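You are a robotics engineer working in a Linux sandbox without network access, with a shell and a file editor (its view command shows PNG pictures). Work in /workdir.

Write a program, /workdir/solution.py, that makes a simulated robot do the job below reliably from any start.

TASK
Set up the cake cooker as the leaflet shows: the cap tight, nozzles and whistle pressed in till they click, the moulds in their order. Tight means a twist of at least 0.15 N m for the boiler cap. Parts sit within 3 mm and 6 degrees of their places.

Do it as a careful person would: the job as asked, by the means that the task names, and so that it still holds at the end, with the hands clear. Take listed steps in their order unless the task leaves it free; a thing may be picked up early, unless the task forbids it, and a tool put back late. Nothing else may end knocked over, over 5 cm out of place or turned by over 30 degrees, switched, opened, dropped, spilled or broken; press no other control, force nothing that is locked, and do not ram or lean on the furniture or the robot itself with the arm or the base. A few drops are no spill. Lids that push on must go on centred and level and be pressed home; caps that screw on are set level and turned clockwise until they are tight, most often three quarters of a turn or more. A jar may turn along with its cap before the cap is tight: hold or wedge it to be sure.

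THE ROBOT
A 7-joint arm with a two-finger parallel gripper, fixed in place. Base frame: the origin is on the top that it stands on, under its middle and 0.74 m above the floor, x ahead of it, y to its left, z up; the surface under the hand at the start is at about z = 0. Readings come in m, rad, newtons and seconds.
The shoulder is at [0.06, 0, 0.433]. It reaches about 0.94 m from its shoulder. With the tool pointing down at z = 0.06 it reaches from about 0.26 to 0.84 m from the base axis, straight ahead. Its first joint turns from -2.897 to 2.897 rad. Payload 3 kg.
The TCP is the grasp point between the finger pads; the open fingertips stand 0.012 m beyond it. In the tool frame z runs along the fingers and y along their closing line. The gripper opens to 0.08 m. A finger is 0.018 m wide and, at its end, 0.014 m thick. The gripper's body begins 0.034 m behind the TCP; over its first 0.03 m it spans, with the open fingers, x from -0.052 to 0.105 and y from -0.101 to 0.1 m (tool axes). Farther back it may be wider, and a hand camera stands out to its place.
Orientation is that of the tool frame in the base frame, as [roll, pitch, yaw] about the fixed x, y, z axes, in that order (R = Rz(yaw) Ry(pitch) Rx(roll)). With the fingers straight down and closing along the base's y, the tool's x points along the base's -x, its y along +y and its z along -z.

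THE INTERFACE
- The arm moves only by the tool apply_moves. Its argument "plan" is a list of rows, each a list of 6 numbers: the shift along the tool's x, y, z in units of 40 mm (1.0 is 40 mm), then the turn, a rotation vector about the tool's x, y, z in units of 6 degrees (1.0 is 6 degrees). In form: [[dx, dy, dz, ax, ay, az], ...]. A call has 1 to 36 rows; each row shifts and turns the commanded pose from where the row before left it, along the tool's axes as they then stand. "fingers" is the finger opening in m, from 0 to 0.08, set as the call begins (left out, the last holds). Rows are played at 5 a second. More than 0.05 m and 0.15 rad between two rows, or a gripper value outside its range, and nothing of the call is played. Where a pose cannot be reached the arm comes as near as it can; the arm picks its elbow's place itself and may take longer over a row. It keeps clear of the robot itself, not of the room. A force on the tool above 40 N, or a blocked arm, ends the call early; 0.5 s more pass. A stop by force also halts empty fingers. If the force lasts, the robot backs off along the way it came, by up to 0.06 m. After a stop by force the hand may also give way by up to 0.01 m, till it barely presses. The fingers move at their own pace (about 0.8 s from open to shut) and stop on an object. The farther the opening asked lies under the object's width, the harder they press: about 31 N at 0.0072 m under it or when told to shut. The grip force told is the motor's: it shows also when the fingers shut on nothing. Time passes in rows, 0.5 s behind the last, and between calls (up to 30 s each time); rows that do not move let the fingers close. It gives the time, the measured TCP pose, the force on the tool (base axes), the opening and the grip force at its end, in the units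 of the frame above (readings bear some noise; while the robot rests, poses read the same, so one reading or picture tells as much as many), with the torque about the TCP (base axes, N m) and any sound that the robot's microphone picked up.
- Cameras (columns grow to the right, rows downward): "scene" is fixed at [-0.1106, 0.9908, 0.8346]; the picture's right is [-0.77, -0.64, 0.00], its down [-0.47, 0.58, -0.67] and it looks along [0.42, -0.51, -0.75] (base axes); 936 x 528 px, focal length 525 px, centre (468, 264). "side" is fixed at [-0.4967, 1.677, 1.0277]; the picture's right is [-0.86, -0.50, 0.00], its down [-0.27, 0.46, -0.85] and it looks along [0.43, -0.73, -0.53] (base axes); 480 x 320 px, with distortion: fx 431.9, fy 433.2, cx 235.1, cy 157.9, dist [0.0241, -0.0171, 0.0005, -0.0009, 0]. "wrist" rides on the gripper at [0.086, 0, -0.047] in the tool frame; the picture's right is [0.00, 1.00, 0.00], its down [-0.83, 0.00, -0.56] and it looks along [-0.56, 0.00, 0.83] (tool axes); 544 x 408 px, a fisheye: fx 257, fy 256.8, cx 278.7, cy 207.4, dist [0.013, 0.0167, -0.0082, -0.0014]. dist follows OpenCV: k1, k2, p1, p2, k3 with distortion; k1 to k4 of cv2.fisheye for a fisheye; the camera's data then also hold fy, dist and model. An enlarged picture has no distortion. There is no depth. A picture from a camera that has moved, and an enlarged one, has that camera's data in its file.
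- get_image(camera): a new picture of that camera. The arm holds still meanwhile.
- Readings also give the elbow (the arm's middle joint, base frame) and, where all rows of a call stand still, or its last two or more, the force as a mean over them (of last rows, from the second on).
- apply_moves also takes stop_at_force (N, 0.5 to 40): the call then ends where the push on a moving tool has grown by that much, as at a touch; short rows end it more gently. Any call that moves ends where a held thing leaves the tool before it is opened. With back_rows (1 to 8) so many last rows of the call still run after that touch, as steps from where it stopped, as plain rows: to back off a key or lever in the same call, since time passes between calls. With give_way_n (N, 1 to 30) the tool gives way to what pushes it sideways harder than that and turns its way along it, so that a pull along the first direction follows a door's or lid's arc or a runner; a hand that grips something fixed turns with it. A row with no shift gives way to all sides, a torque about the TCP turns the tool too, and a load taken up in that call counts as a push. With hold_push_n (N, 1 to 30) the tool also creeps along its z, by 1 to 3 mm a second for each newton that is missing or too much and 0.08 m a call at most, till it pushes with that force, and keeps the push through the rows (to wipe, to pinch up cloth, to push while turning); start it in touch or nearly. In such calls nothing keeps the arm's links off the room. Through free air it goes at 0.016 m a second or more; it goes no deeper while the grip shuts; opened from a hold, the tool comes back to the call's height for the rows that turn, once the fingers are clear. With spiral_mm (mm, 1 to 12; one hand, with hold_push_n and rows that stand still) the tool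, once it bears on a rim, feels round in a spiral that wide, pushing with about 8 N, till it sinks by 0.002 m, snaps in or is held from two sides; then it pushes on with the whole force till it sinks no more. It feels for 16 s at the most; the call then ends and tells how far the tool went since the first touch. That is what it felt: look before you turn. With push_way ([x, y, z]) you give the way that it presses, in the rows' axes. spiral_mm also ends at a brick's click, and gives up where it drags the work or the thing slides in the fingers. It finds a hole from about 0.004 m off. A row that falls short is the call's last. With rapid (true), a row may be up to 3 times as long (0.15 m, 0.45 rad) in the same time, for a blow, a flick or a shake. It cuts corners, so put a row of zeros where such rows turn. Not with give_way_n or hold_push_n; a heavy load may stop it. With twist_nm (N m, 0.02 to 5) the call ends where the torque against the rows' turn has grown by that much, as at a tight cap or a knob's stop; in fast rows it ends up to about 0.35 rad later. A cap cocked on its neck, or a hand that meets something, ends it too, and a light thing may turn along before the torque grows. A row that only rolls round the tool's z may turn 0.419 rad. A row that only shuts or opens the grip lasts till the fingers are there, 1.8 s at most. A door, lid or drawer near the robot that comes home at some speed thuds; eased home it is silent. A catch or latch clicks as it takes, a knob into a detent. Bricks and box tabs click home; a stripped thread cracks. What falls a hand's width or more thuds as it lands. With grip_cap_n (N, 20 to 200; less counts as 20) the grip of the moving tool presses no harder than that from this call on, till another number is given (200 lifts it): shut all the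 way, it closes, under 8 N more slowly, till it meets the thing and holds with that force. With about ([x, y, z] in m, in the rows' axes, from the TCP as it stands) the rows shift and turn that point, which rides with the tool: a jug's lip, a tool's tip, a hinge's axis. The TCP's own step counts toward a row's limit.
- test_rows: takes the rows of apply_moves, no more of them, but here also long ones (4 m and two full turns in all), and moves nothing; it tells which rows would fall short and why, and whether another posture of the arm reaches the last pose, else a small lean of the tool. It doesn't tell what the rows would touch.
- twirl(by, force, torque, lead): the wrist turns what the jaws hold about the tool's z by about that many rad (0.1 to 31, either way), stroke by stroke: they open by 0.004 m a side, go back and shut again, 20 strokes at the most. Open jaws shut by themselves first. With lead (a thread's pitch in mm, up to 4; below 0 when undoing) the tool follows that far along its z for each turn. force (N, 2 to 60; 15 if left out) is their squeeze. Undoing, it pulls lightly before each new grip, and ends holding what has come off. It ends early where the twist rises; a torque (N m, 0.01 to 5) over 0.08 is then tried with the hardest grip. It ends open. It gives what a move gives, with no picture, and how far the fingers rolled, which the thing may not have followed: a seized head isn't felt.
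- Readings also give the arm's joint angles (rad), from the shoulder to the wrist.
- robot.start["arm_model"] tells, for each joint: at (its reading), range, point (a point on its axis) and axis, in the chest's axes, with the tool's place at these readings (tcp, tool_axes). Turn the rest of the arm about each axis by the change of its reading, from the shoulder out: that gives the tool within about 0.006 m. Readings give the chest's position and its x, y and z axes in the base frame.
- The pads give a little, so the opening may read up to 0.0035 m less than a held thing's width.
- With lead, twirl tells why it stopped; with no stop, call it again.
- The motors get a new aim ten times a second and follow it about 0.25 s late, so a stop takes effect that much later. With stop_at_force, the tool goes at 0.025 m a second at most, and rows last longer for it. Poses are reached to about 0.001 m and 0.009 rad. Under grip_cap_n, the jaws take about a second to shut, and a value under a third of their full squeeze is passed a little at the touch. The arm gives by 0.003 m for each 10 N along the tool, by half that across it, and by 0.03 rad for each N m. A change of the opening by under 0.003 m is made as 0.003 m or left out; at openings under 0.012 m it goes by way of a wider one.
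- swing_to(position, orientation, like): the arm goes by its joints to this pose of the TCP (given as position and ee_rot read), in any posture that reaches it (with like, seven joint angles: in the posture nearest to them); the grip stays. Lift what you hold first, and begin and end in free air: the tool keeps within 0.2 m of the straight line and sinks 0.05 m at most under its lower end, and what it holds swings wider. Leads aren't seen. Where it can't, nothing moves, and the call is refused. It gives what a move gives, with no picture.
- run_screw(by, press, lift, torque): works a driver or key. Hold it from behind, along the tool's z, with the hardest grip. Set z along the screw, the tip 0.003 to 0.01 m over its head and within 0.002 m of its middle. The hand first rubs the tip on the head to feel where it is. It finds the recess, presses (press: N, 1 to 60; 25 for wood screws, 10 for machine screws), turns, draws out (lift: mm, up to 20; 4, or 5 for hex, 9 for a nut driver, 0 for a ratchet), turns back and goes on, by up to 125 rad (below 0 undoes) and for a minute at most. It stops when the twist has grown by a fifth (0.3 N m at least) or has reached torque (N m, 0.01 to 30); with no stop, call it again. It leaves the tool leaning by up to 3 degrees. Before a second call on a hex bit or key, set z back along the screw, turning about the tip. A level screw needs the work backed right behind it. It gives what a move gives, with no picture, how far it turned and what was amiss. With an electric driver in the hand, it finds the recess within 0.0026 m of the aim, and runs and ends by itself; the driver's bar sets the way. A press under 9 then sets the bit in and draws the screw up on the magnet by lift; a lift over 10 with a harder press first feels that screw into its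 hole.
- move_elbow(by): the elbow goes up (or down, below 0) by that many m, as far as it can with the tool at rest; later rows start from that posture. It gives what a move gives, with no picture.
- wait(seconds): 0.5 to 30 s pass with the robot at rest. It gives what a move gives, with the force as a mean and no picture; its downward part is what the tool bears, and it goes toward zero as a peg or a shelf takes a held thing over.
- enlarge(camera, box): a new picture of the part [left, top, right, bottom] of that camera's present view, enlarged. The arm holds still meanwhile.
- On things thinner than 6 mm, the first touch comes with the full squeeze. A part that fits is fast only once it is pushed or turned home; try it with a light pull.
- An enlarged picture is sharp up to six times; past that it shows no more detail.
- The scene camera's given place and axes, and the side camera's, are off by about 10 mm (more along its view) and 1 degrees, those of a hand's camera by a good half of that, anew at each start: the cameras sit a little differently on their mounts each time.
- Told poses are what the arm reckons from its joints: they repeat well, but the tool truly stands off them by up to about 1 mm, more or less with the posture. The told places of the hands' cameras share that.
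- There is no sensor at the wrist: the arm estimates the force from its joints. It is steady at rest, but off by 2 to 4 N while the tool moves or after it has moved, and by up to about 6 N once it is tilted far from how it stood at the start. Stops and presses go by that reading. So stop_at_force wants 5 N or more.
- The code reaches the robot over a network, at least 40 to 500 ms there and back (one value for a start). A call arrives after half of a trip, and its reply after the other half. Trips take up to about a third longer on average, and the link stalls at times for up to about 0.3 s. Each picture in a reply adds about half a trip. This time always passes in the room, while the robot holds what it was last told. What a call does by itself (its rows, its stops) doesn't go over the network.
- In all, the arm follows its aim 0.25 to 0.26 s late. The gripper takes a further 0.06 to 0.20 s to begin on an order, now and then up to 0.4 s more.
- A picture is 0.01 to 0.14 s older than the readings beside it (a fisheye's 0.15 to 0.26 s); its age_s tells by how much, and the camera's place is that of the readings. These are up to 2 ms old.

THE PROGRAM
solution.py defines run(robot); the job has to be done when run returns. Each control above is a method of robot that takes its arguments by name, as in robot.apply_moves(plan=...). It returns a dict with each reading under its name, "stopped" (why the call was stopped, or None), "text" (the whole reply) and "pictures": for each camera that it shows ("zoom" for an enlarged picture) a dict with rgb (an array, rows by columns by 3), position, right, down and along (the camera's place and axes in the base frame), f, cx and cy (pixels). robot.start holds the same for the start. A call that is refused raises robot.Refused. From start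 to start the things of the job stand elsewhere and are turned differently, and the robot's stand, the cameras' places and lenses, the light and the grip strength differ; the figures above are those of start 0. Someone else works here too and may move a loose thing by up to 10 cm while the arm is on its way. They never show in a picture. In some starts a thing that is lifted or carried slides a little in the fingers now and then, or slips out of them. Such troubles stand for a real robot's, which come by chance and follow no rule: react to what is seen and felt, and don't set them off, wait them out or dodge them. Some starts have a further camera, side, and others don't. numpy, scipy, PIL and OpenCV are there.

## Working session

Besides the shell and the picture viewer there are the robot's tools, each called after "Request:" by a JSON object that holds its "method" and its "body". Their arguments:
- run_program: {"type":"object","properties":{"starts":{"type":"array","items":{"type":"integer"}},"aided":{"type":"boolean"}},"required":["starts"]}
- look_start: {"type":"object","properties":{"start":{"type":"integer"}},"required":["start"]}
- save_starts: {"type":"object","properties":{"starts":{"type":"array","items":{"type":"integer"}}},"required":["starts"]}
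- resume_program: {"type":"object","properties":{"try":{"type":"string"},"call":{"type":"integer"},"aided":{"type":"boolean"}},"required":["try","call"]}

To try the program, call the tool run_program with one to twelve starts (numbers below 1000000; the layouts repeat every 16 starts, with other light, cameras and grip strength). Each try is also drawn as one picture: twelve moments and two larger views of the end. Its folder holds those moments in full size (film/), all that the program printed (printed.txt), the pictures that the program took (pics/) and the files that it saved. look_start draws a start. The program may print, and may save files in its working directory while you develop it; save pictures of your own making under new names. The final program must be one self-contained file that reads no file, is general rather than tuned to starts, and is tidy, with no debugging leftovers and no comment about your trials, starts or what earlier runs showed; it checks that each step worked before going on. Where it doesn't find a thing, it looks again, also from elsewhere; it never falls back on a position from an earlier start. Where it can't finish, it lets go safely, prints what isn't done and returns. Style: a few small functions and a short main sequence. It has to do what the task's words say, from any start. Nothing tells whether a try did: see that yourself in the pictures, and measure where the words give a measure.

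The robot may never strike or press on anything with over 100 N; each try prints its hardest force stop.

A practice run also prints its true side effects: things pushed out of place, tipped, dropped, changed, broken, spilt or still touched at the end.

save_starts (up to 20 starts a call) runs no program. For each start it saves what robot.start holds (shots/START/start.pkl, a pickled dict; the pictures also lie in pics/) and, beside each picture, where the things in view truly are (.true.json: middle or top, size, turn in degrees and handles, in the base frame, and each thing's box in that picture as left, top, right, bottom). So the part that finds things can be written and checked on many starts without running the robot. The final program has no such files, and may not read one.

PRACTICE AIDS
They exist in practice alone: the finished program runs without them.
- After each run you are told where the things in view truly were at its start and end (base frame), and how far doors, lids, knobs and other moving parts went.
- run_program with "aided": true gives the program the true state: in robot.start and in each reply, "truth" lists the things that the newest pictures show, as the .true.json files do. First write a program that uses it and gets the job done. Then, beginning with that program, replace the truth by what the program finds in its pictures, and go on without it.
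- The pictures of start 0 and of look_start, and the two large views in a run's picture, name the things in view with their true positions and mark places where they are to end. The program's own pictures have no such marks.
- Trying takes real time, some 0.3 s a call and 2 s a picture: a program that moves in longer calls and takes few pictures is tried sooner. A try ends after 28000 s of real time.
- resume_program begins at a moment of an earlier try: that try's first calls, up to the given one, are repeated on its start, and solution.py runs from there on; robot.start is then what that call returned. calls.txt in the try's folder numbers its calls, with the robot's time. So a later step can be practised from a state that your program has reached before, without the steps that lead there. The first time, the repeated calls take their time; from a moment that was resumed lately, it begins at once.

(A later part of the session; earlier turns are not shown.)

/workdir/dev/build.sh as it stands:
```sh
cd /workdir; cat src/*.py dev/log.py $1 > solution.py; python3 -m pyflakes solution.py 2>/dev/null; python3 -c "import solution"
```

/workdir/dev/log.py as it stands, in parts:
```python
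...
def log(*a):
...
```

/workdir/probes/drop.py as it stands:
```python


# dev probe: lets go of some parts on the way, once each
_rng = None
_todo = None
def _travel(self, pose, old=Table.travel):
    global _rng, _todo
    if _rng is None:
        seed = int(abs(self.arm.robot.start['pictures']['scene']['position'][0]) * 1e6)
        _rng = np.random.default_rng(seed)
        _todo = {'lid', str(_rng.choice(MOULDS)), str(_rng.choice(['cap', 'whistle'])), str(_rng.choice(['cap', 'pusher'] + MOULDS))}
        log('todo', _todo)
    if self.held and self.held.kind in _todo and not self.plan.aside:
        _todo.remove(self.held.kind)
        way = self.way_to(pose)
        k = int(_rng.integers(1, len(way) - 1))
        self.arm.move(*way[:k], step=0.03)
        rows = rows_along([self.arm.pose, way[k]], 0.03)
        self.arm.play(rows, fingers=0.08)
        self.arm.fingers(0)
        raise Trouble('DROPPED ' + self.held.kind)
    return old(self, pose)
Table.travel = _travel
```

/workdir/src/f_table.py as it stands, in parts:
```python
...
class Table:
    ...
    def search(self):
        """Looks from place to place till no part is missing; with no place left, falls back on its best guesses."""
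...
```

Request:
{"method": "run_program", "body": {"starts": [163,170,176,178,180,182], "aided": true}}

```text
start 163: the program ran to its end; ended at 803 s after 524 calls; force stops 0; side effects: none; picture: runs/024_start163/film.png
truly, at the start (base frame, m): cake boiler middle [0.27, 0.31, 0.05], turned -90.0 degrees; green bamboo mould middle [0.38, 0.02, 0.038], turned -90.0 degrees; mould lid middle [0.25, 0.1, 0.023], turned -90.0 degrees; pink bamboo mould middle [0.38, -0.06, 0.038], turned -90.0 degrees; mould lid middle [0.25, 0.02, 0.023], turned -90.0 degrees; yellow bamboo mould middle [0.408, 0.31, 0.034], turned 114.0 degrees; mould lid middle [0.25, -0.06, 0.023], turned -90.0 degrees; cake pusher middle [0.392, 0.737, 0.051], turned 38.0 degrees; steam nozzle middle [0.21, 0.473, 0.024], turned -1.0 degrees; steam nozzle middle [0.127, 0.694, 0.015], turned 134.0 degrees; steam nozzle middle [0.192, 0.547, 0.024], turned 51.0 degrees; boiler cap middle [0.413, 0.389, 0.009], turned -58.0 degrees; bamboo whistle middle [0.395, 0.68, 0.059], turned -90.0 degrees; cake cooker leaflet middle [0.578, 0.336, 0.133], turned -91.0 degrees; mould tray middle [0.31, 0.02, 0.007], turned -90.0 degrees
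truly, at the end (base frame, m): cake boiler middle [0.27, 0.31, 0.05], turned -90.0 degrees; green bamboo mould middle [0.238, 0.385, 0.136], turned -8.0 degrees; mould lid middle [0.238, 0.385, 0.177], turned 9.0 degrees; pink bamboo mould middle [0.238, 0.311, 0.136], turned -18.0 degrees; mould lid middle [0.239, 0.311, 0.177], turned -41.0 degrees; yellow bamboo mould middle [0.239, 0.236, 0.136], turned 145.0 degrees; mould lid middle [0.238, 0.235, 0.177], turned -10.0 degrees; cake pusher middle [0.316, 0.316, 0.127], turned -84.0 degrees; steam nozzle middle [0.238, 0.385, 0.102], turned 19.0 degrees; steam nozzle middle [0.239, 0.235, 0.102], turned 35.0 degrees; steam nozzle middle [0.238, 0.31, 0.102], turned -38.0 degrees; boiler cap middle [0.315, 0.23, 0.096], turned -82.0 degrees; bamboo whistle middle [0.316, 0.395, 0.135], turned 160.0 degrees; cake cooker leaflet middle [0.578, 0.336, 0.133], turned -91.0 degrees; nozzle board middle [0.31, 0.6, 0.013], turned -90.0 degrees; mould tray middle [0.31, 0.02, 0.007], turned -90.0 degrees
TROUBLE the yellow mould isn't where it was [0.409 0.31  0.123] t 599.3
The cake cooker is set up.

start 170: the program ran to its end; ended at 767 s after 499 calls; force stops 0; side effects: none; picture: runs/024_start170/film.png
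truly, at the start (base frame, m): cake boiler middle [0.317, 0.211, 0.05], turned -90.0 degrees; green bamboo mould middle [0.38, -0.08, 0.038], turned -90.0 degrees; mould lid middle [0.25, 0.0, 0.023], turned -90.0 degrees; pink bamboo mould middle [0.38, -0.16, 0.038], turned -90.0 degrees; mould lid middle [0.25, -0.08, 0.023], turned -90.0 degrees; yellow bamboo mould middle [0.353, 0.013, 0.038], turned 5.0 degrees; mould lid middle [0.25, -0.16, 0.023], turned -90.0 degrees; cake pusher middle [0.436, 0.565, 0.051], turned -68.0 degrees; steam nozzle middle [0.133, 0.54, 0.015], turned -60.0 degrees; steam nozzle middle [0.248, 0.384, 0.024], turned 177.0 degrees; steam nozzle middle [0.179, 0.383, 0.024], turned 64.0 degrees; boiler cap middle [0.411, 0.374, 0.018], turned 149.0 degrees; bamboo whistle middle [0.395, 0.58, 0.059], turned -90.0 degrees; mould tray middle [0.31, -0.08, 0.007], turned -90.0 degrees; cake cooker leaflet middle [0.584, 0.217, 0.133], turned -91.0 degrees
truly, at the end (base frame, m): cake boiler middle [0.317, 0.211, 0.05], turned -90.0 degrees; green bamboo mould middle [0.286, 0.286, 0.136], turned -1.0 degrees; mould lid middle [0.285, 0.286, 0.177], turned 1.0 degrees; pink bamboo mould middle [0.285, 0.211, 0.136], turned -21.0 degrees; mould lid middle [0.285, 0.211, 0.177], turned -10.0 degrees; yellow bamboo mould middle [0.285, 0.136, 0.136], turned 86.0 degrees; mould lid middle [0.285, 0.136, 0.177], turned -11.0 degrees; cake pusher middle [0.363, 0.216, 0.127], turned -78.0 degrees; steam nozzle middle [0.285, 0.136, 0.102], turned -148.0 degrees; steam nozzle middle [0.285, 0.286, 0.102], turned 166.0 degrees; steam nozzle middle [0.285, 0.211, 0.102], turned 46.0 degrees; boiler cap middle [0.361, 0.131, 0.096],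 turned 139.0 degrees; bamboo whistle middle [0.363, 0.296, 0.135], turned -119.0 degrees; cake cooker leaflet middle [0.584, 0.217, 0.133], turned -91.0 degrees; nozzle board middle [0.31, 0.5, 0.013], turned -90.0 degrees; mould tray middle [0.31, -0.08, 0.007], turned -90.0 degrees
The cake cooker is set up.

start 176: the program ran to its end; ended at 701 s after 486 calls; force stops 0; side effects: none; picture: runs/024_start176/film.png
truly, at the start (base frame, m): cake boiler middle [0.27, 0.41, 0.05], turned -90.0 degrees; green bamboo mould middle [0.38, 0.12, 0.038], turned -90.0 degrees; mould lid middle [0.25, 0.2, 0.023], turned -90.0 degrees; pink bamboo mould middle [0.38, 0.04, 0.038], turned -90.0 degrees; mould lid middle [0.25, 0.12, 0.023], turned -90.0 degrees; yellow bamboo mould middle [0.396, 0.37, 0.034], turned -117.0 degrees; mould lid middle [0.25, 0.04, 0.023], turned -90.0 degrees; cake pusher middle [0.278, 0.731, 0.051], turned -140.0 degrees; steam nozzle middle [0.165, 0.817, 0.024], turned 36.0 degrees; steam nozzle middle [0.173, 0.747, 0.024], turned -97.0 degrees; steam nozzle middle [0.192, 0.597, 0.024], turned -73.0 degrees; boiler cap middle [0.293, 0.581, 0.018], turned 7.0 degrees; bamboo whistle middle [0.395, 0.78, 0.059], turned -90.0 degrees; mould tray middle [0.31, 0.12, 0.007], turned -90.0 degrees; cake cooker leaflet middle [0.577, 0.404, 0.133], turned -90.0 degrees
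truly, at the end (base frame, m): cake boiler middle [0.27, 0.409, 0.05], turned -90.0 degrees; green bamboo mould middle [0.238, 0.485, 0.136], turned -19.0 degrees; mould lid middle [0.239, 0.484, 0.177], turned 10.0 degrees; pink bamboo mould middle [0.238, 0.41, 0.136], turned -25.0 degrees; mould lid middle [0.238, 0.409, 0.177], turned -51.0 degrees; yellow bamboo mould middle [0.238, 0.335, 0.136], turned -64.0 degrees; mould lid middle [0.238, 0.334, 0.177], turned -39.0 degrees; cake pusher middle [0.316, 0.415, 0.127], turned 121.0 degrees; steam nozzle middle [0.238, 0.334, 0.102], turned -54.0 degrees; steam nozzle middle [0.238, 0.409, 0.102], turned 173.0 degrees; steam nozzle middle [0.238, 0.484, 0.102], turned -83.0 degrees; boiler cap middle [0.314, 0.329, 0.096], turned 6.0 degrees; bamboo whistle middle [0.316, 0.494, 0.135], turned -160.0 degrees; cake cooker leaflet middle [0.577, 0.404, 0.133], turned -90.0 degrees; nozzle board middle [0.31, 0.7, 0.013], turned -90.0 degrees; mould tray middle [0.31, 0.12, 0.007], turned -90.0 degrees
The cake cooker is set up.

start 178: the program ran to its end; ended at 1101 s after 642 calls; force stops 0; side effects: none; picture: runs/024_start178/film.png
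truly, at the start (base frame, m): cake boiler middle [0.292, 0.367, 0.05], turned -93.0 degrees; green bamboo mould middle [0.38, 0.07, 0.038], turned -90.0 degrees; mould lid middle [0.25, 0.15, 0.023], turned -90.0 degrees; pink bamboo mould middle [0.38, -0.01, 0.038], turned -90.0 degrees; mould lid middle [0.25, 0.07, 0.023], turned -90.0 degrees; yellow bamboo mould middle [0.417, 0.187, 0.038], turned -52.0 degrees; mould lid middle [0.25, -0.01, 0.023], turned -90.0 degrees; cake pusher middle [0.26, 0.707, 0.051], turned 80.0 degrees; steam nozzle middle [0.183, 0.802, 0.018], turned 175.0 degrees; steam nozzle middle [0.168, 0.682, 0.024], turned -180.0 degrees; steam nozzle middle [0.239, 0.622, 0.024], turned 70.0 degrees; boiler cap middle [0.291, 0.546, 0.018], turned -94.0 degrees; bamboo whistle middle [0.395, 0.73, 0.059], turned -90.0 degrees; nozzle board middle [0.31, 0.65, 0.013], turned -90.0 degrees
truly, at the end (base frame, m): cake boiler middle [0.291, 0.367, 0.05], turned -94.0 degrees; green bamboo mould middle [0.263, 0.445, 0.136], turned -20.0 degrees; mould lid middle [0.264, 0.444, 0.177], turned 10.0 degrees; pink bamboo mould middle [0.26, 0.37, 0.136], turned -30.0 degrees; mould lid middle [0.259, 0.369, 0.177], turned -49.0 degrees; yellow bamboo mould middle [0.255, 0.295, 0.136], turned -5.0 degrees; mould lid middle [0.254, 0.294, 0.177], turned -30.0 degrees; cake pusher middle [0.337, 0.368, 0.127], turned 59.0 degrees; steam nozzle middle [0.254, 0.294, 0.102], turned -96.0 degrees; steam nozzle middle [0.259, 0.369, 0.102], turned 161.0 degrees; steam nozzle middle [0.264, 0.444, 0.102], turned 77.0 degrees; boiler cap middle [0.329, 0.284, 0.096], turned -115.0 degrees; bamboo whistle middle [0.342, 0.449, 0.135], turned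 129.0 degrees; cake cooker leaflet middle [0.575, 0.345, 0.133], turned -89.0 degrees; nozzle board middle [0.31, 0.65, 0.013], turned -90.0 degrees; mould tray middle [0.31, 0.07, 0.007], turned -90.0 degrees
TROUBLE stopped in row 5: the held thing left the tool; the commanded pose is now the measured one [0.389 0.666 0.146] t 433.6
TROUBLE the nozzle had to be set aside first [0.314 0.687 0.089] t 689.1
TROUBLE stopped in row 3: the held thing left the tool; the commanded pose is now the measured one [0.417 0.187 0.091] t 880.1
The cake cooker is set up.

start 180: the program ran to its end; ended at 764 s after 513 calls; force stops 0; side effects: none; picture: runs/024_start180/film.png
truly, at the start (base frame, m): cake boiler middle [0.279, 0.298, 0.05], turned -90.0 degrees; green bamboo mould middle [0.38, 0.02, 0.038], turned -90.0 degrees; mould lid middle [0.25, 0.1, 0.023], turned -90.0 degrees; pink bamboo mould middle [0.38, -0.06, 0.038], turned -90.0 degrees; mould lid middle [0.25, 0.02, 0.023], turned -90.0 degrees; yellow bamboo mould middle [0.388, 0.109, 0.038], turned -95.0 degrees; mould lid middle [0.25, -0.06, 0.023], turned -90.0 degrees; cake pusher middle [0.413, 0.694, 0.051], turned 21.0 degrees; steam nozzle middle [0.234, 0.704, 0.024], turned -57.0 degrees; steam nozzle middle [0.171, 0.508, 0.024], turned -22.0 degrees; steam nozzle middle [0.117, 0.641, 0.015], turned -72.0 degrees; boiler cap middle [0.289, 0.48, 0.018], turned -127.0 degrees; bamboo whistle middle [0.372, 0.687, 0.059], turned -89.0 degrees; cake cooker leaflet middle [0.579, 0.288, 0.133], turned -89.0 degrees; nozzle board middle [0.288, 0.606, 0.013], turned -89.0 degrees
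truly, at the end (base frame, m): cake boiler middle [0.278, 0.298, 0.05], turned -90.0 degrees; green bamboo mould middle [0.246, 0.374, 0.136], turned -11.0 degrees; mould lid middle [0.246, 0.374, 0.177], turned 21.0 degrees; pink bamboo mould middle [0.245, 0.299, 0.136], turned -21.0 degrees; mould lid middle [0.246, 0.298, 0.177], turned -40.0 degrees; yellow bamboo mould middle [0.246, 0.224, 0.136], turned -115.0 degrees; mould lid middle [0.246, 0.223, 0.177], turned -20.0 degrees; cake pusher middle [0.324, 0.304, 0.127], turned -90.0 degrees; steam nozzle middle [0.246, 0.223, 0.102], turned 100.0 degrees; steam nozzle middle [0.246, 0.373, 0.102], turned 47.0 degrees; steam nozzle middle [0.246, 0.298, 0.102], turned -71.0 degrees; boiler cap middle [0.322, 0.218, 0.096], turned 179.0 degrees; bamboo whistle middle [0.324, 0.383, 0.135], turned 172.0 degrees; cake cooker leaflet middle [0.579, 0.288, 0.133], turned -89.0 degrees; mould tray middle [0.31, 0.02, 0.007], turned -90.0 degrees; nozzle board middle [0.288, 0.606, 0.013], turned -89.0 degrees
The cake cooker is set up.

start 182: the program ran to its end; ended at 738 s after 524 calls; force stops 0; side effects: none; picture: runs/024_start182/film.png
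truly, at the start (base frame, m): cake boiler middle [0.274, 0.254, 0.05], turned -96.0 degrees; green bamboo mould middle [0.38, -0.03, 0.038], turned -90.0 degrees; mould lid middle [0.25, 0.05, 0.023], turned -90.0 degrees; pink bamboo mould middle [0.38, -0.11, 0.038], turned -90.0 degrees; mould lid middle [0.25, -0.03, 0.023], turned -90.0 degrees; yellow bamboo mould middle [0.357, 0.081, 0.038], turned -155.0 degrees; mould lid middle [0.25, -0.11, 0.023], turned -90.0 degrees; cake pusher middle [0.398, 0.676, 0.051], turned 140.0 degrees; steam nozzle middle [0.166, 0.619, 0.024], turned 158.0 degrees; steam nozzle middle [0.125, 0.404, 0.015], turned -180.0 degrees; steam nozzle middle [0.239, 0.441, 0.024], turned -174.0 degrees; boiler cap middle [0.41, 0.279, 0.009], turned -18.0 degrees; bamboo whistle middle [0.395, 0.63, 0.059], turned -90.0 degrees; cake cooker leaflet middle [0.578, 0.308, 0.133], turned -89.0 degrees; nozzle board middle [0.31, 0.55, 0.013], turned -90.0 degrees
truly, at the end (base frame, m): cake boiler middle [0.273, 0.254, 0.05], turned -96.0 degrees; green bamboo mould middle [0.25, 0.332, 0.136], turned -12.0 degrees; mould lid middle [0.25, 0.333, 0.177], turned 50.0 degrees; pink bamboo mould middle [0.242, 0.258, 0.136], turned 4.0 degrees; mould lid middle [0.241, 0.258, 0.177], turned -20.0 degrees; yellow bamboo mould middle [0.233, 0.184, 0.136], turned -115.0 degrees; mould lid middle [0.233, 0.183, 0.177], turned -9.0 degrees; cake pusher middle [0.319, 0.254, 0.127], turned 52.0 degrees; steam nozzle middle [0.233, 0.183, 0.102], turned 159.0 degrees; steam nozzle middle [0.242, 0.258, 0.102], turned 120.0 degrees; steam nozzle middle [0.25, 0.332, 0.102], turned -164.0 degrees; boiler cap middle [0.308, 0.17, 0.096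], turned -33.0 degrees; bamboo whistle middle [0.329, 0.333, 0.135], turned -99.0 degrees; cake cooker leaflet middle [0.578, 0.308, 0.133], turned -89.0 degrees; nozzle board middle [0.31, 0.55, 0.013], turned -90.0 degrees; mould tray middle [0.31, -0.03, 0.007], turned -90.0 degrees
TROUBLE stopped in row 9: the held thing left the tool; the commanded pose is now the measured one [0.379 0.069 0.161] t 515.4
The cake cooker is set up.
```

```bash
cd /workdir; awk '/TROUBLE stopped in row 5/{n=1} /aside first/{n=0} n' runs/024_start178/log.txt | grep -v -E "dump|^      \. |verify" | cut -c1-150 | head -50; grep -h -E "untwist|plan .* (False|True) ([4-9]|[1-9][0-9])\." runs/024_*/log.txt | cut -c1-150
```

```text
   TROUBLE stopped in row 5: the held thing left the tool; the commanded pose is now the measured one [0.389 0.666 0.146] t 433.6
   look about [0.389 0.666 0.146]
   found whistle [0.3916 0.6931 0.0595] 0 0.77 True
   STEP whistle t 454.0 cpu 50
   plan whistle False 0.19 [ 1.12  0.77  0.09 -0.04 -0.17 -2.94] [ 1.01  0.53  0.17 -0.12  0.12 -0.79] 0.028 top_holds
   examine whistle [-0.44 -0.64 -1.71] tilt 0.0 0.0 belief 0.84
   examine whistle [-0.12  1.6   0.61] tilt 0.0 0.6 belief 0.75
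   boiler [-0.77 -0.9   0.  ] 0.72
   examine whistle [-0.64 -0.34 -0.14] tilt 0.2 0.3 belief 0.71
   boiler [-0.21 -0.29  0.  ] 0.69
   lowered True [-0.2  0.2  0.7]
   pressed [-0.2  0.9 -0.4] snap
   examine whistle [ 0.3   0.62 -0.74] tilt 0.0 0.3 belief 0.86
   STEP pusher t 506.1 cpu 53
   plan pusher False 0.05 [ 1.3   0.74  0.09  0.   -0.   -0.17] [ 0.93  0.46  0.16  0.   -0.   -0.18] 0.036 top_holds
   examine pusher [ 0.18  0.12 -0.05] tilt 0.0 0.0 belief 0.83
   examine pusher [-0.37 -0.17 -0.23] tilt 0.1 0.2 belief 0.76
   boiler [ 0.42 -0.13  0.  ] 0.73
   examine pusher [-0.06 -0.23 -0.07] tilt 0.2 0.0 belief 0.72
   boiler [0.22 0.2  0.  ] 0.72
   lowered True [-0.4  0.6 -0.2]
   examine pusher [-0.2  -0.81  0.08] tilt 0.0 0.1 belief 0.79
   STEP nozzle t 543.1 cpu 56
   plan nozzle False 0.87 [ 1.28  0.64  0.04  0.07 -0.09 -0.67] [ 1.14  0.49  0.12 -0.39  0.35 -0.84] 0.038 top_holds
   examine nozzle [ 0.21 -0.82  0.78] tilt 36.5 35.1 belief 0.94
   examine nozzle [ 0.01  0.53 -0.52] tilt 0.1 0.8 belief 0.78
   boiler [-0.54  0.52 -0.  ] 0.64
   examine nozzle [-0.31 -0.16  0.11] tilt 0.1 0.8 belief 0.76
   boiler [ 0.05  0.05 -0.  ] 0.67
   lowered True [-0.1 -0.   8.9]
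   pressed [-0.1  0.3 -2. ] snap
   examine nozzle [-0.14 -0.03 -0.02] tilt 0.0 0.5 belief 0.92
   STEP nozzle t 588.2 cpu 59
   plan nozzle False 0.3 [ 1.41  0.69  0.04 -0.35 -0.02 -1.61] [ 1.08  0.42  0.12 -0.35 -0.01 -1.6 ] 0.038 top_holds
   examine nozzle [-0.27 -0.35  0.32] tilt 0.0 0.0 belief 0.92
   examine nozzle [ 0.2   0.16 -0.05] tilt 0.5 0.3 belief 0.73
   boiler [-0.31 -0.73  0.  ] 0.63
   examine nozzle [ 0.36 -0.17 -0.13] tilt 0.2 0.4 belief 0.79
   boiler [0.12 0.21 0.  ] 0.6
   lowered True [ 0.3 -0.2  9. ]
   pressed [ 0.   0.  -1.7] snap
   examine nozzle [0.1  0.04 0.54] tilt 0.0 0.6 belief 0.84
   STEP nozzle t 635.8 cpu 62
   plan nozzle True 6.96 [ 1.42  0.81  0.02 -0.11 -0.31 -3.22] [1.22 0.74 0.03 0.58 0.03 1.33] 0.053 waist_holds
   examine nozzle [-0.17  0.35  0.28] tilt 50.8 48.4 belief 0.91
   untwist [ 2.  -0.5 -0.9  2.4 -0.4  1.4  0.2] [0.239 0.31  0.4  ]
   untwist [ 2.5  0.4 -1.8  2.3  0.5  1.1 -0.7] [0.425 0.342 0.401]
   plan nozzle True 6.96 [ 1.42  0.81  0.02 -0.11 -0.31 -3.22] [1.22 0.74 0.03 0.58 0.03 1.33] 0.053 waist_holds
   untwist [ 2.7  0.6 -2.3  2.5  0.5  1.1 -3.4] [0.423 0.189 0.4  ]
   untwist [ 1.4 -1.  -1.   2.5 -0.8  1.5 -2.3] [0.412 0.075 0.4  ]
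```

```bash
cd /workdir; sh dev/build.sh probes/drop.py
```

```text
(no output)
```

Request:
{"method": "run_program", "body": {"starts": [195,197,200,204,206,208], "aided": true}}

```text
start 195: the program ran to its end; ended at 1147 s after 638 calls; force stops 12, the hardest at 40 N; side effects: putu mould1 is still touched; picture: runs/025_start195/film.png
truly, at the start (base frame, m): cake boiler middle [0.27, 0.31, 0.05], turned -90.0 degrees; green bamboo mould middle [0.38, 0.02, 0.038], turned -90.0 degrees; mould lid middle [0.25, 0.1, 0.023], turned -90.0 degrees; pink bamboo mould middle [0.38, -0.06, 0.038], turned -90.0 degrees; mould lid middle [0.25, 0.02, 0.023], turned -90.0 degrees; yellow bamboo mould middle [0.408, 0.31, 0.034], turned 114.0 degrees; mould lid middle [0.25, -0.06, 0.023], turned -90.0 degrees; cake pusher middle [0.392, 0.737, 0.051], turned 38.0 degrees; steam nozzle middle [0.21, 0.473, 0.024], turned -1.0 degrees; steam nozzle middle [0.127, 0.694, 0.015], turned 134.0 degrees; steam nozzle middle [0.192, 0.547, 0.024], turned 51.0 degrees; boiler cap middle [0.413, 0.389, 0.009], turned -58.0 degrees; bamboo whistle middle [0.395, 0.68, 0.059], turned -90.0 degrees; cake cooker leaflet middle [0.578, 0.336, 0.133], turned -91.0 degrees; mould tray middle [0.31, 0.02, 0.007], turned -90.0 degrees
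truly, at the end (base frame, m): cake boiler middle [0.27, 0.311, 0.05], turned -90.0 degrees; green bamboo mould middle [0.238, 0.386, 0.136], turned -11.0 degrees; mould lid middle [0.25, 0.1, 0.023], turned -90.0 degrees; pink bamboo mould middle [0.452, 0.181, 0.034], turned -25.0 degrees; mould lid middle [0.25, 0.02, 0.023], turned -90.0 degrees; yellow bamboo mould middle [0.237, 0.236, 0.136], turned 154.0 degrees; mould lid middle [0.25, -0.06, 0.023], turned -90.0 degrees; cake pusher middle [0.315, 0.315, 0.127], turned -68.0 degrees; steam nozzle middle [0.238, 0.386, 0.102], turned 19.0 degrees; steam nozzle middle [0.237, 0.236, 0.102], turned 35.0 degrees; steam nozzle middle [0.238, 0.311, 0.102], turned -30.0 degrees; boiler cap middle [0.313, 0.23, 0.096], turned -59.0 degrees; bamboo whistle middle [0.316, 0.395, 0.135], turned 170.0 degrees; cake cooker leaflet middle [0.578, 0.336, 0.133], turned -91.0 degrees; mould tray middle [0.31, 0.02, 0.007], turned -90.0 degrees; nozzle board middle [0.31, 0.6, 0.013], turned -90.0 degrees
 t 849.7
TROUBLE the pusher isn't where it was [0.314 0.326 0.228] t 886.3
TROUBLE no grip on the pink mould fits [0.237 0.236 0.221] t 1019.5
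TROUBLE stopped in row 4: the held thing left the tool; the commanded pose is now the measured one [0.33  0.525 0.078] t 1094.2
TROUBLE stopped in row 2: the force on the tool passed its limit at 40 N (the readings are from after the stop); the commanded pose is now the measured one [0.452 0.199 0.068] t 1102.7
TROUBLE stopped in row 2: the force on the tool passed its limit at 40 N (the readings are from after the stop); the commanded pose is now the measured one [0.451 0.198 0.068] t 1106.8
TROUBLE stopped in row 2: the force on the tool passed its limit at 40 N (the readings are from after the stop); the commanded pose is now the measured one [0.452 0.198 0.068] t 1110.8
TROUBLE stopped in row 2: the force on the tool passed its limit at 40 N (the readings are from after the stop); the commanded pose is now the measured one [0.452 0.199 0.068] t 1114.8
TROUBLE stopped in row 2: the force on the tool passed its limit at 40 N (the readings are from after the stop); the commanded pose is now the measured one [0.452 0.198 0.068] t 1118.9
TROUBLE stopped in row 2: the force on the tool passed its limit at 40 N (the readings are from after the stop); the commanded pose is now the measured one [0.452 0.198 0.068] t 1122.9
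TROUBLE stopped in row 2: the force on the tool passed its limit at 40 N (the readings are from after the stop); the commanded pose is now the measured one [0.451 0.197 0.068] t 1127.0
TROUBLE stopped in row 2: the force on the tool passed its limit at 40 N (the readings are from after the stop); the commanded pose is now the measured one [0.452 0.197 0.068] t 1131.0
TROUBLE stopped in row 2: the force on the tool passed its limit at 40 N (the readings are from after the stop); the commanded pose is now the measured one [0.452 0.198 0.068] t 1135.0
TROUBLE stopped in row 2: the force on the tool passed its limit at 40 N (the readings are from after the stop); the commanded pose is now the measured one [0.452 0.197 0.068] t 1139.0
TROUBLE stopped in row 2: the force on the tool passed its limit at 40 N (the readings are from after the stop); the commanded pose is now the measured one [0.452 0.197 0.068] t 1143.1
Gave up: stopped in row 2: the force on the tool passed its limit at 40 N (the readings are from after the stop); the commanded pose is now the measured one. Not done: pink mould, lid, lid, lid

start 197: the program ran to its end; ended at 1231 s after 674 calls; force stops 0; side effects: none; picture: runs/025_start197/film.png
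truly, at the start (base frame, m): cake boiler middle [0.276, 0.307, 0.05], turned -85.0 degrees; green bamboo mould middle [0.38, 0.02, 0.038], turned -90.0 degrees; mould lid middle [0.25, 0.1, 0.023], turned -90.0 degrees; pink bamboo mould middle [0.38, -0.06, 0.038], turned -90.0 degrees; mould lid middle [0.25, 0.02, 0.023], turned -90.0 degrees; yellow bamboo mould middle [0.439, 0.317, 0.034], turned -110.0 degrees; mould lid middle [0.25, -0.06, 0.023], turned -90.0 degrees; cake pusher middle [0.312, 0.717, 0.051], turned 107.0 degrees; steam nozzle middle [0.213, 0.575, 0.024], turned -90.0 degrees; steam nozzle middle [0.197, 0.489, 0.024], turned 77.0 degrees; steam nozzle middle [0.126, 0.695, 0.015], turned 140.0 degrees; boiler cap middle [0.422, 0.41, 0.009], turned -20.0 degrees; bamboo whistle middle [0.376, 0.673, 0.059], turned -92.0 degrees; mould tray middle [0.31, 0.02, 0.007], turned -90.0 degrees; cake cooker leaflet middle [0.582, 0.351, 0.133], turned -88.0 degrees
truly, at the end (base frame, m): cake boiler middle [0.275, 0.307, 0.05], turned -85.0 degrees; green bamboo mould middle [0.236, 0.379, 0.136], turned -12.0 degrees; mould lid middle [0.285, 0.333, 0.101], turned -78.0 degrees; pink bamboo mould middle [0.242, 0.304, 0.136], turned -31.0 degrees; mould lid middle [0.237, 0.379, 0.177], turned -27.0 degrees; yellow bamboo mould middle [0.249, 0.229, 0.136], turned -82.0 degrees; mould lid middle [0.243, 0.304, 0.177], turned -10.0 degrees; cake pusher middle [0.321, 0.315, 0.127], turned -52.0 degrees; steam nozzle middle [0.243, 0.304, 0.102], turned -23.0 degrees; steam nozzle middle [0.237, 0.379, 0.102], turned 102.0 degrees; steam nozzle middle [0.249, 0.229, 0.102], turned 31.0 degrees; boiler cap middle [0.325, 0.231, 0.096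], turned -138.0 degrees; bamboo whistle middle [0.314, 0.395, 0.135], turned -31.0 degrees; cake cooker leaflet middle [0.582, 0.351, 0.133], turned -88.0 degrees; mould tray middle [0.31, 0.02, 0.007], turned -90.0 degrees; nozzle board middle [0.287, 0.597, 0.013], turned -92.0 degrees
TROUBLE DROPPED whistle [0.336 0.463 0.202] t 351.4
TROUBLE DROPPED pink mould [0.34  0.201 0.183] t 697.6
TROUBLE DROPPED lid [0.236 0.379 0.251] t 927.8
TROUBLE can't find a lid [0.243 0.303 0.257] t 1228.8
Gave up: can't find a lid. Not done: lid

start 200: the program ran to its end; ended at 1264 s after 782 calls; force stops 0; side effects: none; picture: runs/025_start200/film.png
truly, at the start (base frame, m): cake boiler middle [0.274, 0.265, 0.05], turned -169.0 degrees; green bamboo mould middle [0.38, -0.03, 0.038], turned -90.0 degrees; mould lid middle [0.25, 0.05, 0.023], turned -90.0 degrees; pink bamboo mould middle [0.38, -0.11, 0.038], turned -90.0 degrees; mould lid middle [0.25, -0.03, 0.023], turned -90.0 degrees; yellow bamboo mould middle [0.404, 0.063, 0.038], turned -147.0 degrees; mould lid middle [0.25, -0.11, 0.023], turned -90.0 degrees; cake pusher middle [0.311, 0.53, 0.051], turned -165.0 degrees; steam nozzle middle [0.122, 0.582, 0.015], turned -7.0 degrees; steam nozzle middle [0.197, 0.651, 0.024], turned 158.0 degrees; steam nozzle middle [0.124, 0.647, 0.015], turned -17.0 degrees; boiler cap middle [0.274, 0.467, 0.018], turned 158.0 degrees; bamboo whistle middle [0.381, 0.617, 0.059], turned -90.0 degrees; cake cooker leaflet middle [0.57, 0.26, 0.133], turned -90.0 degrees; mould tray middle [0.31, -0.03, 0.007], turned -90.0 degrees
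truly, at the end (base frame, m): cake boiler middle [0.274, 0.264, 0.05], turned -169.0 degrees; green bamboo mould middle [0.342, 0.31, 0.136], turned -32.0 degrees; mould lid middle [0.354, 0.257, 0.101], turned -49.0 degrees; pink bamboo mould middle [0.268, 0.296, 0.136], turned -32.0 degrees; mould lid middle [0.342, 0.31, 0.177], turned -20.0 degrees; yellow bamboo mould middle [0.195, 0.281, 0.136], turned -66.0 degrees; mould lid middle [0.268, 0.296, 0.177], turned 1.0 degrees; cake pusher middle [0.289, 0.219, 0.127], turned -143.0 degrees; steam nozzle middle [0.268, 0.296, 0.102], turned 69.0 degrees; steam nozzle middle [0.342, 0.31, 0.102], turned -99.0 degrees; steam nozzle middle [0.194, 0.281, 0.102], turned -57.0 degrees; boiler cap middle [0.204, 0.206, 0.096], turned -13.0 degrees; bamboo whistle middle [0.367, 0.236, 0.135], turned -49.0 degrees; cake cooker leaflet middle [0.57, 0.26, 0.133], turned -90.0 degrees; nozzle board middle [0.296, 0.538, 0.013], turned -90.0 degrees; mould tray middle [0.31, -0.03, 0.007], turned -90.0 degrees
TROUBLE DROPPED cap [0.204 0.205 0.158] t 113.5
TROUBLE the part isn't in the fingers as it should be [0.123 0.581 0.029] t 456.8
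TROUBLE DROPPED pink mould [0.404 0.033 0.152] t 676.3
TROUBLE DROPPED yellow mould [0.307 0.216 0.248] t 775.5
TROUBLE DROPPED lid [0.342 0.31  0.251] t 1009.5
TROUBLE can't find a lid [0.269 0.295 0.258] t 1262.2
Gave up: can't find a lid. Not done: lid

start 204: the program ran to its end; ended at 2010 s after 1125 calls; force stops 0; side effects: none; picture: runs/025_start204/film.png
truly, at the start (base frame, m): cake boiler middle [0.349, -0.058, 0.05], turned -66.0 degrees; green bamboo mould middle [0.212, -0.325, 0.038], turned -135.0 degrees; mould lid middle [0.177, -0.177, 0.023], turned -135.0 degrees; pink bamboo mould middle [0.156, -0.382, 0.038], turned -135.0 degrees; mould lid middle [0.12, -0.233, 0.023], turned -135.0 degrees; yellow bamboo mould middle [0.261, -0.22, 0.038], turned -146.0 degrees; mould lid middle [0.064, -0.29, 0.023], turned -135.0 degrees; cake pusher middle [0.638, 0.018, 0.051], turned -125.0 degrees; steam nozzle middle [0.491, 0.298, 0.015], turned 33.0 degrees; steam nozzle middle [0.553, 0.225, 0.024], turned 20.0 degrees; steam nozzle middle [0.411, 0.158, 0.024], turned 167.0 degrees; boiler cap middle [0.489, 0.095, 0.018], turned -94.0 degrees; bamboo whistle middle [0.689, 0.131, 0.059], turned -135.0 degrees; nozzle board middle [0.573, 0.134, 0.013], turned -135.0 degrees; cake cooker leaflet middle [0.551, -0.254, 0.133], turned -135.0 degrees
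truly, at the end (base frame, m): cake boiler middle [0.349, -0.058, 0.05], turned -65.0 degrees; green bamboo mould middle [0.288, -0.003, 0.136], turned -53.0 degrees; mould lid middle [0.209, -0.067, 0.016], turned 145.0 degrees; pink bamboo mould middle [0.319, -0.072, 0.136], turned -133.0 degrees; mould lid middle [0.288, -0.004, 0.177], turned -65.0 degrees; yellow bamboo mould middle [0.352, -0.14, 0.136], turned -136.0 degrees; mould lid middle [0.32, -0.071, 0.177], turned -64.0 degrees; cake pusher middle [0.389, -0.035, 0.127], turned -116.0 degrees; steam nozzle middle [0.351, -0.139, 0.102], turned -83.0 degrees; steam nozzle middle [0.32, -0.071, 0.102], turned -101.0 degrees; steam nozzle middle [0.289, -0.003, 0.102], turned 166.0 degrees; boiler cap middle [0.422, -0.112, 0.096], turned -123.0 degrees; bamboo whistle middle [0.355, 0.039, 0.135], turned -143.0 degrees; mould tray middle [0.163, -0.276, 0.007], turned -135.0 degrees
TROUBLE DROPPED cap [0.483 0.037 0.114] t 121.3
TROUBLE DROPPED pusher [ 0.576 -0.001  0.144] t 448.9
TROUBLE the nozzle doesn't seem to sit well [ 0.291 -0.003  0.177] t 544.2
TROUBLE stopped in row 9: the held thing left the tool; the commanded pose is now the measured one [0.498 0.125 0.132] t 626.2
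TROUBLE the nozzle had to be set aside first [0.604 0.162 0.088] t 714.0
TROUBLE DROPPED pink mould [ 0.292 -0.237  0.162] t 817.8
TROUBLE DROPPED lid [ 0.244 -0.118  0.23 ] t 925.8
TROUBLE no grip on the lid fits [ 0.319 -0.071  0.257] t 1050.3
TROUBLE no grip on the lid fits [ 0.232 -0.325  0.444] t 1128.2
TROUBLE no grip on the lid fits [ 0.233 -0.325  0.444] t 1205.0
TROUBLE no grip on the lid fits [ 0.233 -0.325  0.444] t 1281.6
TROUBLE no grip on the lid fits [ 0.232 -0.325  0.444] t 1359.1
TROUBLE no grip on the lid fits [ 0.233 -0.325  0.444] t 1437.0
TROUBLE no grip on the lid fits [ 0.232 -0.325  0.444] t 1514.3
TROUBLE no grip on the lid fits [ 0.232 -0.325  0.444] t 1591.2
TROUBLE no grip on the lid fits [ 0.232 -0.325  0.444] t 1669.9
TROUBLE no grip on the lid fits [ 0.233 -0.325  0.444] t 1747.4
TROUBLE no grip on the lid fits [ 0.233 -0.325  0.444] t 1824.8
TROUBLE no grip on the lid fits [ 0.232 -0.325  0.444] t 1902.0
TROUBLE no grip on the lid fits [ 0.232 -0.325  0.444] t 1978.9
Gave up: no grip on the lid fits. Not done: lid

start 206: the program ran to its end; ended at 1377 s after 845 calls; force stops 0; side effects: none; picture: runs/025_start206/film.png
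truly, at the start (base frame, m): cake boiler middle [0.32, 0.209, 0.05], turned -73.0 degrees; green bamboo mould middle [0.38, -0.08, 0.038], turned -90.0 degrees; mould lid middle [0.25, 0.0, 0.023], turned -90.0 degrees; pink bamboo mould middle [0.38, -0.16, 0.038], turned -90.0 degrees; mould lid middle [0.25, -0.08, 0.023], turned -90.0 degrees; yellow bamboo mould middle [0.366, 0.001, 0.038], turned 40.0 degrees; mould lid middle [0.25, -0.16, 0.023], turned -90.0 degrees; cake pusher middle [0.45, 0.451, 0.051], turned 161.0 degrees; steam nozzle middle [0.152, 0.607, 0.015], turned 119.0 degrees; steam nozzle middle [0.194, 0.486, 0.024], turned 87.0 degrees; steam nozzle middle [0.21, 0.389, 0.024], turned -14.0 degrees; boiler cap middle [0.35, 0.428, 0.018], turned -74.0 degrees; bamboo whistle middle [0.395, 0.58, 0.059], turned -90.0 degrees; nozzle board middle [0.31, 0.5, 0.013], turned -90.0 degrees; cake cooker leaflet middle [0.581, 0.228, 0.133], turned -90.0 degrees
truly, at the end (base frame, m): cake boiler middle [0.32, 0.208, 0.05], turned -73.0 degrees; green bamboo mould middle [0.269, 0.271, 0.136], turned 18.0 degrees; mould lid middle [0.351, 0.172, 0.101], turned 174.0 degrees; pink bamboo mould middle [0.289, 0.199, 0.136], turned -19.0 degrees; mould lid middle [0.267, 0.271, 0.177], turned -10.0 degrees; yellow bamboo mould middle [0.312, 0.127, 0.136], turned 59.0 degrees; mould lid middle [0.289, 0.2, 0.177], turned -10.0 degrees; cake pusher middle [0.362, 0.227, 0.127], turned 153.0 degrees; steam nozzle middle [0.311, 0.127, 0.102], turned 109.0 degrees; steam nozzle middle [0.289, 0.199, 0.102], turned 54.0 degrees; steam nozzle middle [0.267, 0.271, 0.102], turned 37.0 degrees; boiler cap middle [0.385, 0.144, 0.096], turned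 18.0 degrees; bamboo whistle middle [0.339, 0.303, 0.135], turned -100.0 degrees; cake cooker leaflet middle [0.581, 0.228, 0.133], turned -90.0 degrees; mould tray middle [0.31, -0.08, 0.007], turned -90.0 degrees; nozzle board middle [0.31, 0.5, 0.013], turned -90.0 degrees
TROUBLE DROPPED cap [0.397 0.21  0.135] t 113.7
TROUBLE the cap isn't where it was [0.399 0.28  0.085] t 321.5
TROUBLE the cap isn't where it was [0.399 0.28  0.087] t 356.1
TROUBLE DROPPED green mould [0.393 0.015 0.162] t 843.3
TROUBLE the green mould had to be set aside first [0.305 0.534 0.094] t 917.4
TROUBLE DROPPED lid [0.286 0.226 0.231] t 1102.8
TROUBLE can't find a lid [0.29  0.2   0.258] t 1375.2
Gave up: can't find a lid. Not done: lid

start 208: the program ran to its end; ended at 1682 s after 946 calls; force stops 0; side effects: none; picture: runs/025_start208/film.png
truly, at the start (base frame, m): cake boiler middle [0.27, 0.41, 0.05], turned -90.0 degrees; green bamboo mould middle [0.38, 0.12, 0.038], turned -90.0 degrees; mould lid middle [0.25, 0.2, 0.023], turned -90.0 degrees; pink bamboo mould middle [0.38, 0.04, 0.038], turned -90.0 degrees; mould lid middle [0.25, 0.12, 0.023], turned -90.0 degrees; yellow bamboo mould middle [0.396, 0.37, 0.034], turned -117.0 degrees; mould lid middle [0.25, 0.04, 0.023], turned -90.0 degrees; cake pusher middle [0.278, 0.731, 0.051], turned -140.0 degrees; steam nozzle middle [0.165, 0.817, 0.024], turned 36.0 degrees; steam nozzle middle [0.173, 0.747, 0.024], turned -97.0 degrees; steam nozzle middle [0.192, 0.597, 0.024], turned -73.0 degrees; boiler cap middle [0.293, 0.581, 0.018], turned 7.0 degrees; bamboo whistle middle [0.395, 0.78, 0.059], turned -90.0 degrees; cake cooker leaflet middle [0.577, 0.404, 0.133], turned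 -90.0 degrees
truly, at the end (base frame, m): cake boiler middle [0.195, 0.39, 0.05], turned -87.0 degrees; green bamboo mould middle [0.159, 0.464, 0.136], turned -14.0 degrees; mould lid middle [0.25, 0.2, 0.023], turned -90.0 degrees; pink bamboo mould middle [0.316, 0.324, 0.034], turned 169.0 degrees; mould lid middle [0.25, 0.12, 0.023], turned -90.0 degrees; yellow bamboo mould middle [0.396, 0.37, 0.034], turned -117.0 degrees; mould lid middle [0.25, 0.04, 0.023], turned -90.0 degrees; cake pusher middle [0.241, 0.398, 0.127], turned 121.0 degrees; steam nozzle middle [0.167, 0.314, 0.102], turned -54.0 degrees; steam nozzle middle [0.163, 0.388, 0.102], turned -158.0 degrees; steam nozzle middle [0.159, 0.463, 0.102], turned -13.0 degrees; boiler cap middle [0.243, 0.313, 0.096], turned 0.0 degrees; bamboo whistle middle [0.236, 0.477, 0.135], turned 136.0 degrees; mould tray middle [0.31, 0.12, 0.007], turned -90.0 degrees; cake cooker leaflet middle [0.577, 0.404, 0.133], turned -90.0 degrees; nozzle board middle [0.31, 0.7, 0.013], turned -90.0 degrees
TROUBLE the boiler isn't where it was [0.314 0.331 0.156] t 122.1
TROUBLE DROPPED whistle [0.238 0.478 0.227] t 391.8
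TROUBLE the whistle had to be set aside first [0.318 0.634 0.086] t 455.0
TROUBLE DROPPED green mould [0.309 0.335 0.247] t 727.8
TROUBLE DROPPED pink mould [0.164 0.39  0.246] t 832.0
TROUBLE can't see how the pink mould sits in the fingers [0.163 0.389 0.216] t 886.5
TROUBLE can't see how the pink mould sits in the fingers [0.164 0.39  0.215] t 954.1
TROUBLE can't see how the pink mould sits in the fingers [0.164 0.391 0.216] t 1028.6
TROUBLE can't see how the pink mould sits in the fingers [0.164 0.39  0.215] t 1096.0
TROUBLE can't see how the pink mould sits in the fingers [0.164 0.389 0.216] t 1171.5
TROUBLE can't see how the pink mould sits in the fingers [0.163 0.389 0.215] t 1235.5
TROUBLE can't see how the pink mould sits in the fingers [0.164 0.39  0.216] t 1306.9
TROUBLE can't see how the pink mould sits in the fingers [0.164 0.39  0.216] t 1371.8
TROUBLE can't see how the pink mould sits in the fingers [0.165 0.39  0.216] t 1449.0
TROUBLE can't see how the pink mould sits in the fingers [0.164 0.39  0.216] t 1513.8
TROUBLE can't see how the pink mould sits in the fingers [0.164 0.39  0.215] t 1591.1
TROUBLE can't see how the pink mould sits in the fingers [0.164 0.39  0.215] t 1658.8
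Gave up: can't see how the pink mould sits in the fingers. Not done: pink mould, yellow mould, lid, lid, lid
```

```bash
cd /workdir && sh dev/build.sh; cat > dev/slips.py <<'EOF'
import re,glob,ast,numpy as np
for f in sorted(glob.glob('/workdir/runs/0[12]*/log.txt')):
    grip=None;kind=None
    for l in open(f):
        if ' plan ' in l: kind=l.split('[')[0].strip()
        m=re.search(r't=([\d.]+).*p=(\[[^\]]*\]).* w=([\d.]+)',l)
        if m and "'fingers': 0.0}" in l or m and "'fingers': 0}" in l: grip=(float(m.group(1)),np.array(ast.literal_eval(m.group(2))))
        if m and 'held thing left' in l and grip:
            p=np.array(ast.literal_eval(m.group(2))); print(f[14:27],kind,'dt',round(float(m.group(1))-grip[0],1),'moved',(p-grip[1]).round(3))
EOF
python3 dev/slips.py
```

```text
017_start66/l plan nozzle False 7.09 dt 3.3 moved [ 0.    -0.001  0.138]
019_start105/ plan nozzle False 0.23 dt 4.0 moved [ 0.041 -0.133  0.096]
019_start105/ plan nozzle True 4.49 dt 2.9 moved [-0.001  0.002  0.034]
019_start105/ plan nozzle False 0.25 dt 1.5 moved [ 0.001 -0.001  0.03 ]
021_start128/ plan whistle True 3.5 dt 4.9 moved [ 0.02  -0.112  0.044]
021_start130/ plan pink mould False 0.06 dt 3.1 moved [ 0.    -0.001  0.14 ]
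024_start178/ plan whistle False 0.57 dt 4.6 moved [-0.006 -0.064  0.052]
024_start178/ plan yellow mould False 0.17 dt 1.6 moved [-0.     0.     0.029]
024_start182/ plan pink mould False 0.59 dt 5.3 moved [0.    0.179 0.098]
025_start195/ plan pink mould True 12.35 dt 9.5 moved [-0.122  0.326  0.05 ]
025_start204/ plan nozzle False 0.3 dt 4.8 moved [ 0.014 -0.18   0.104]
```

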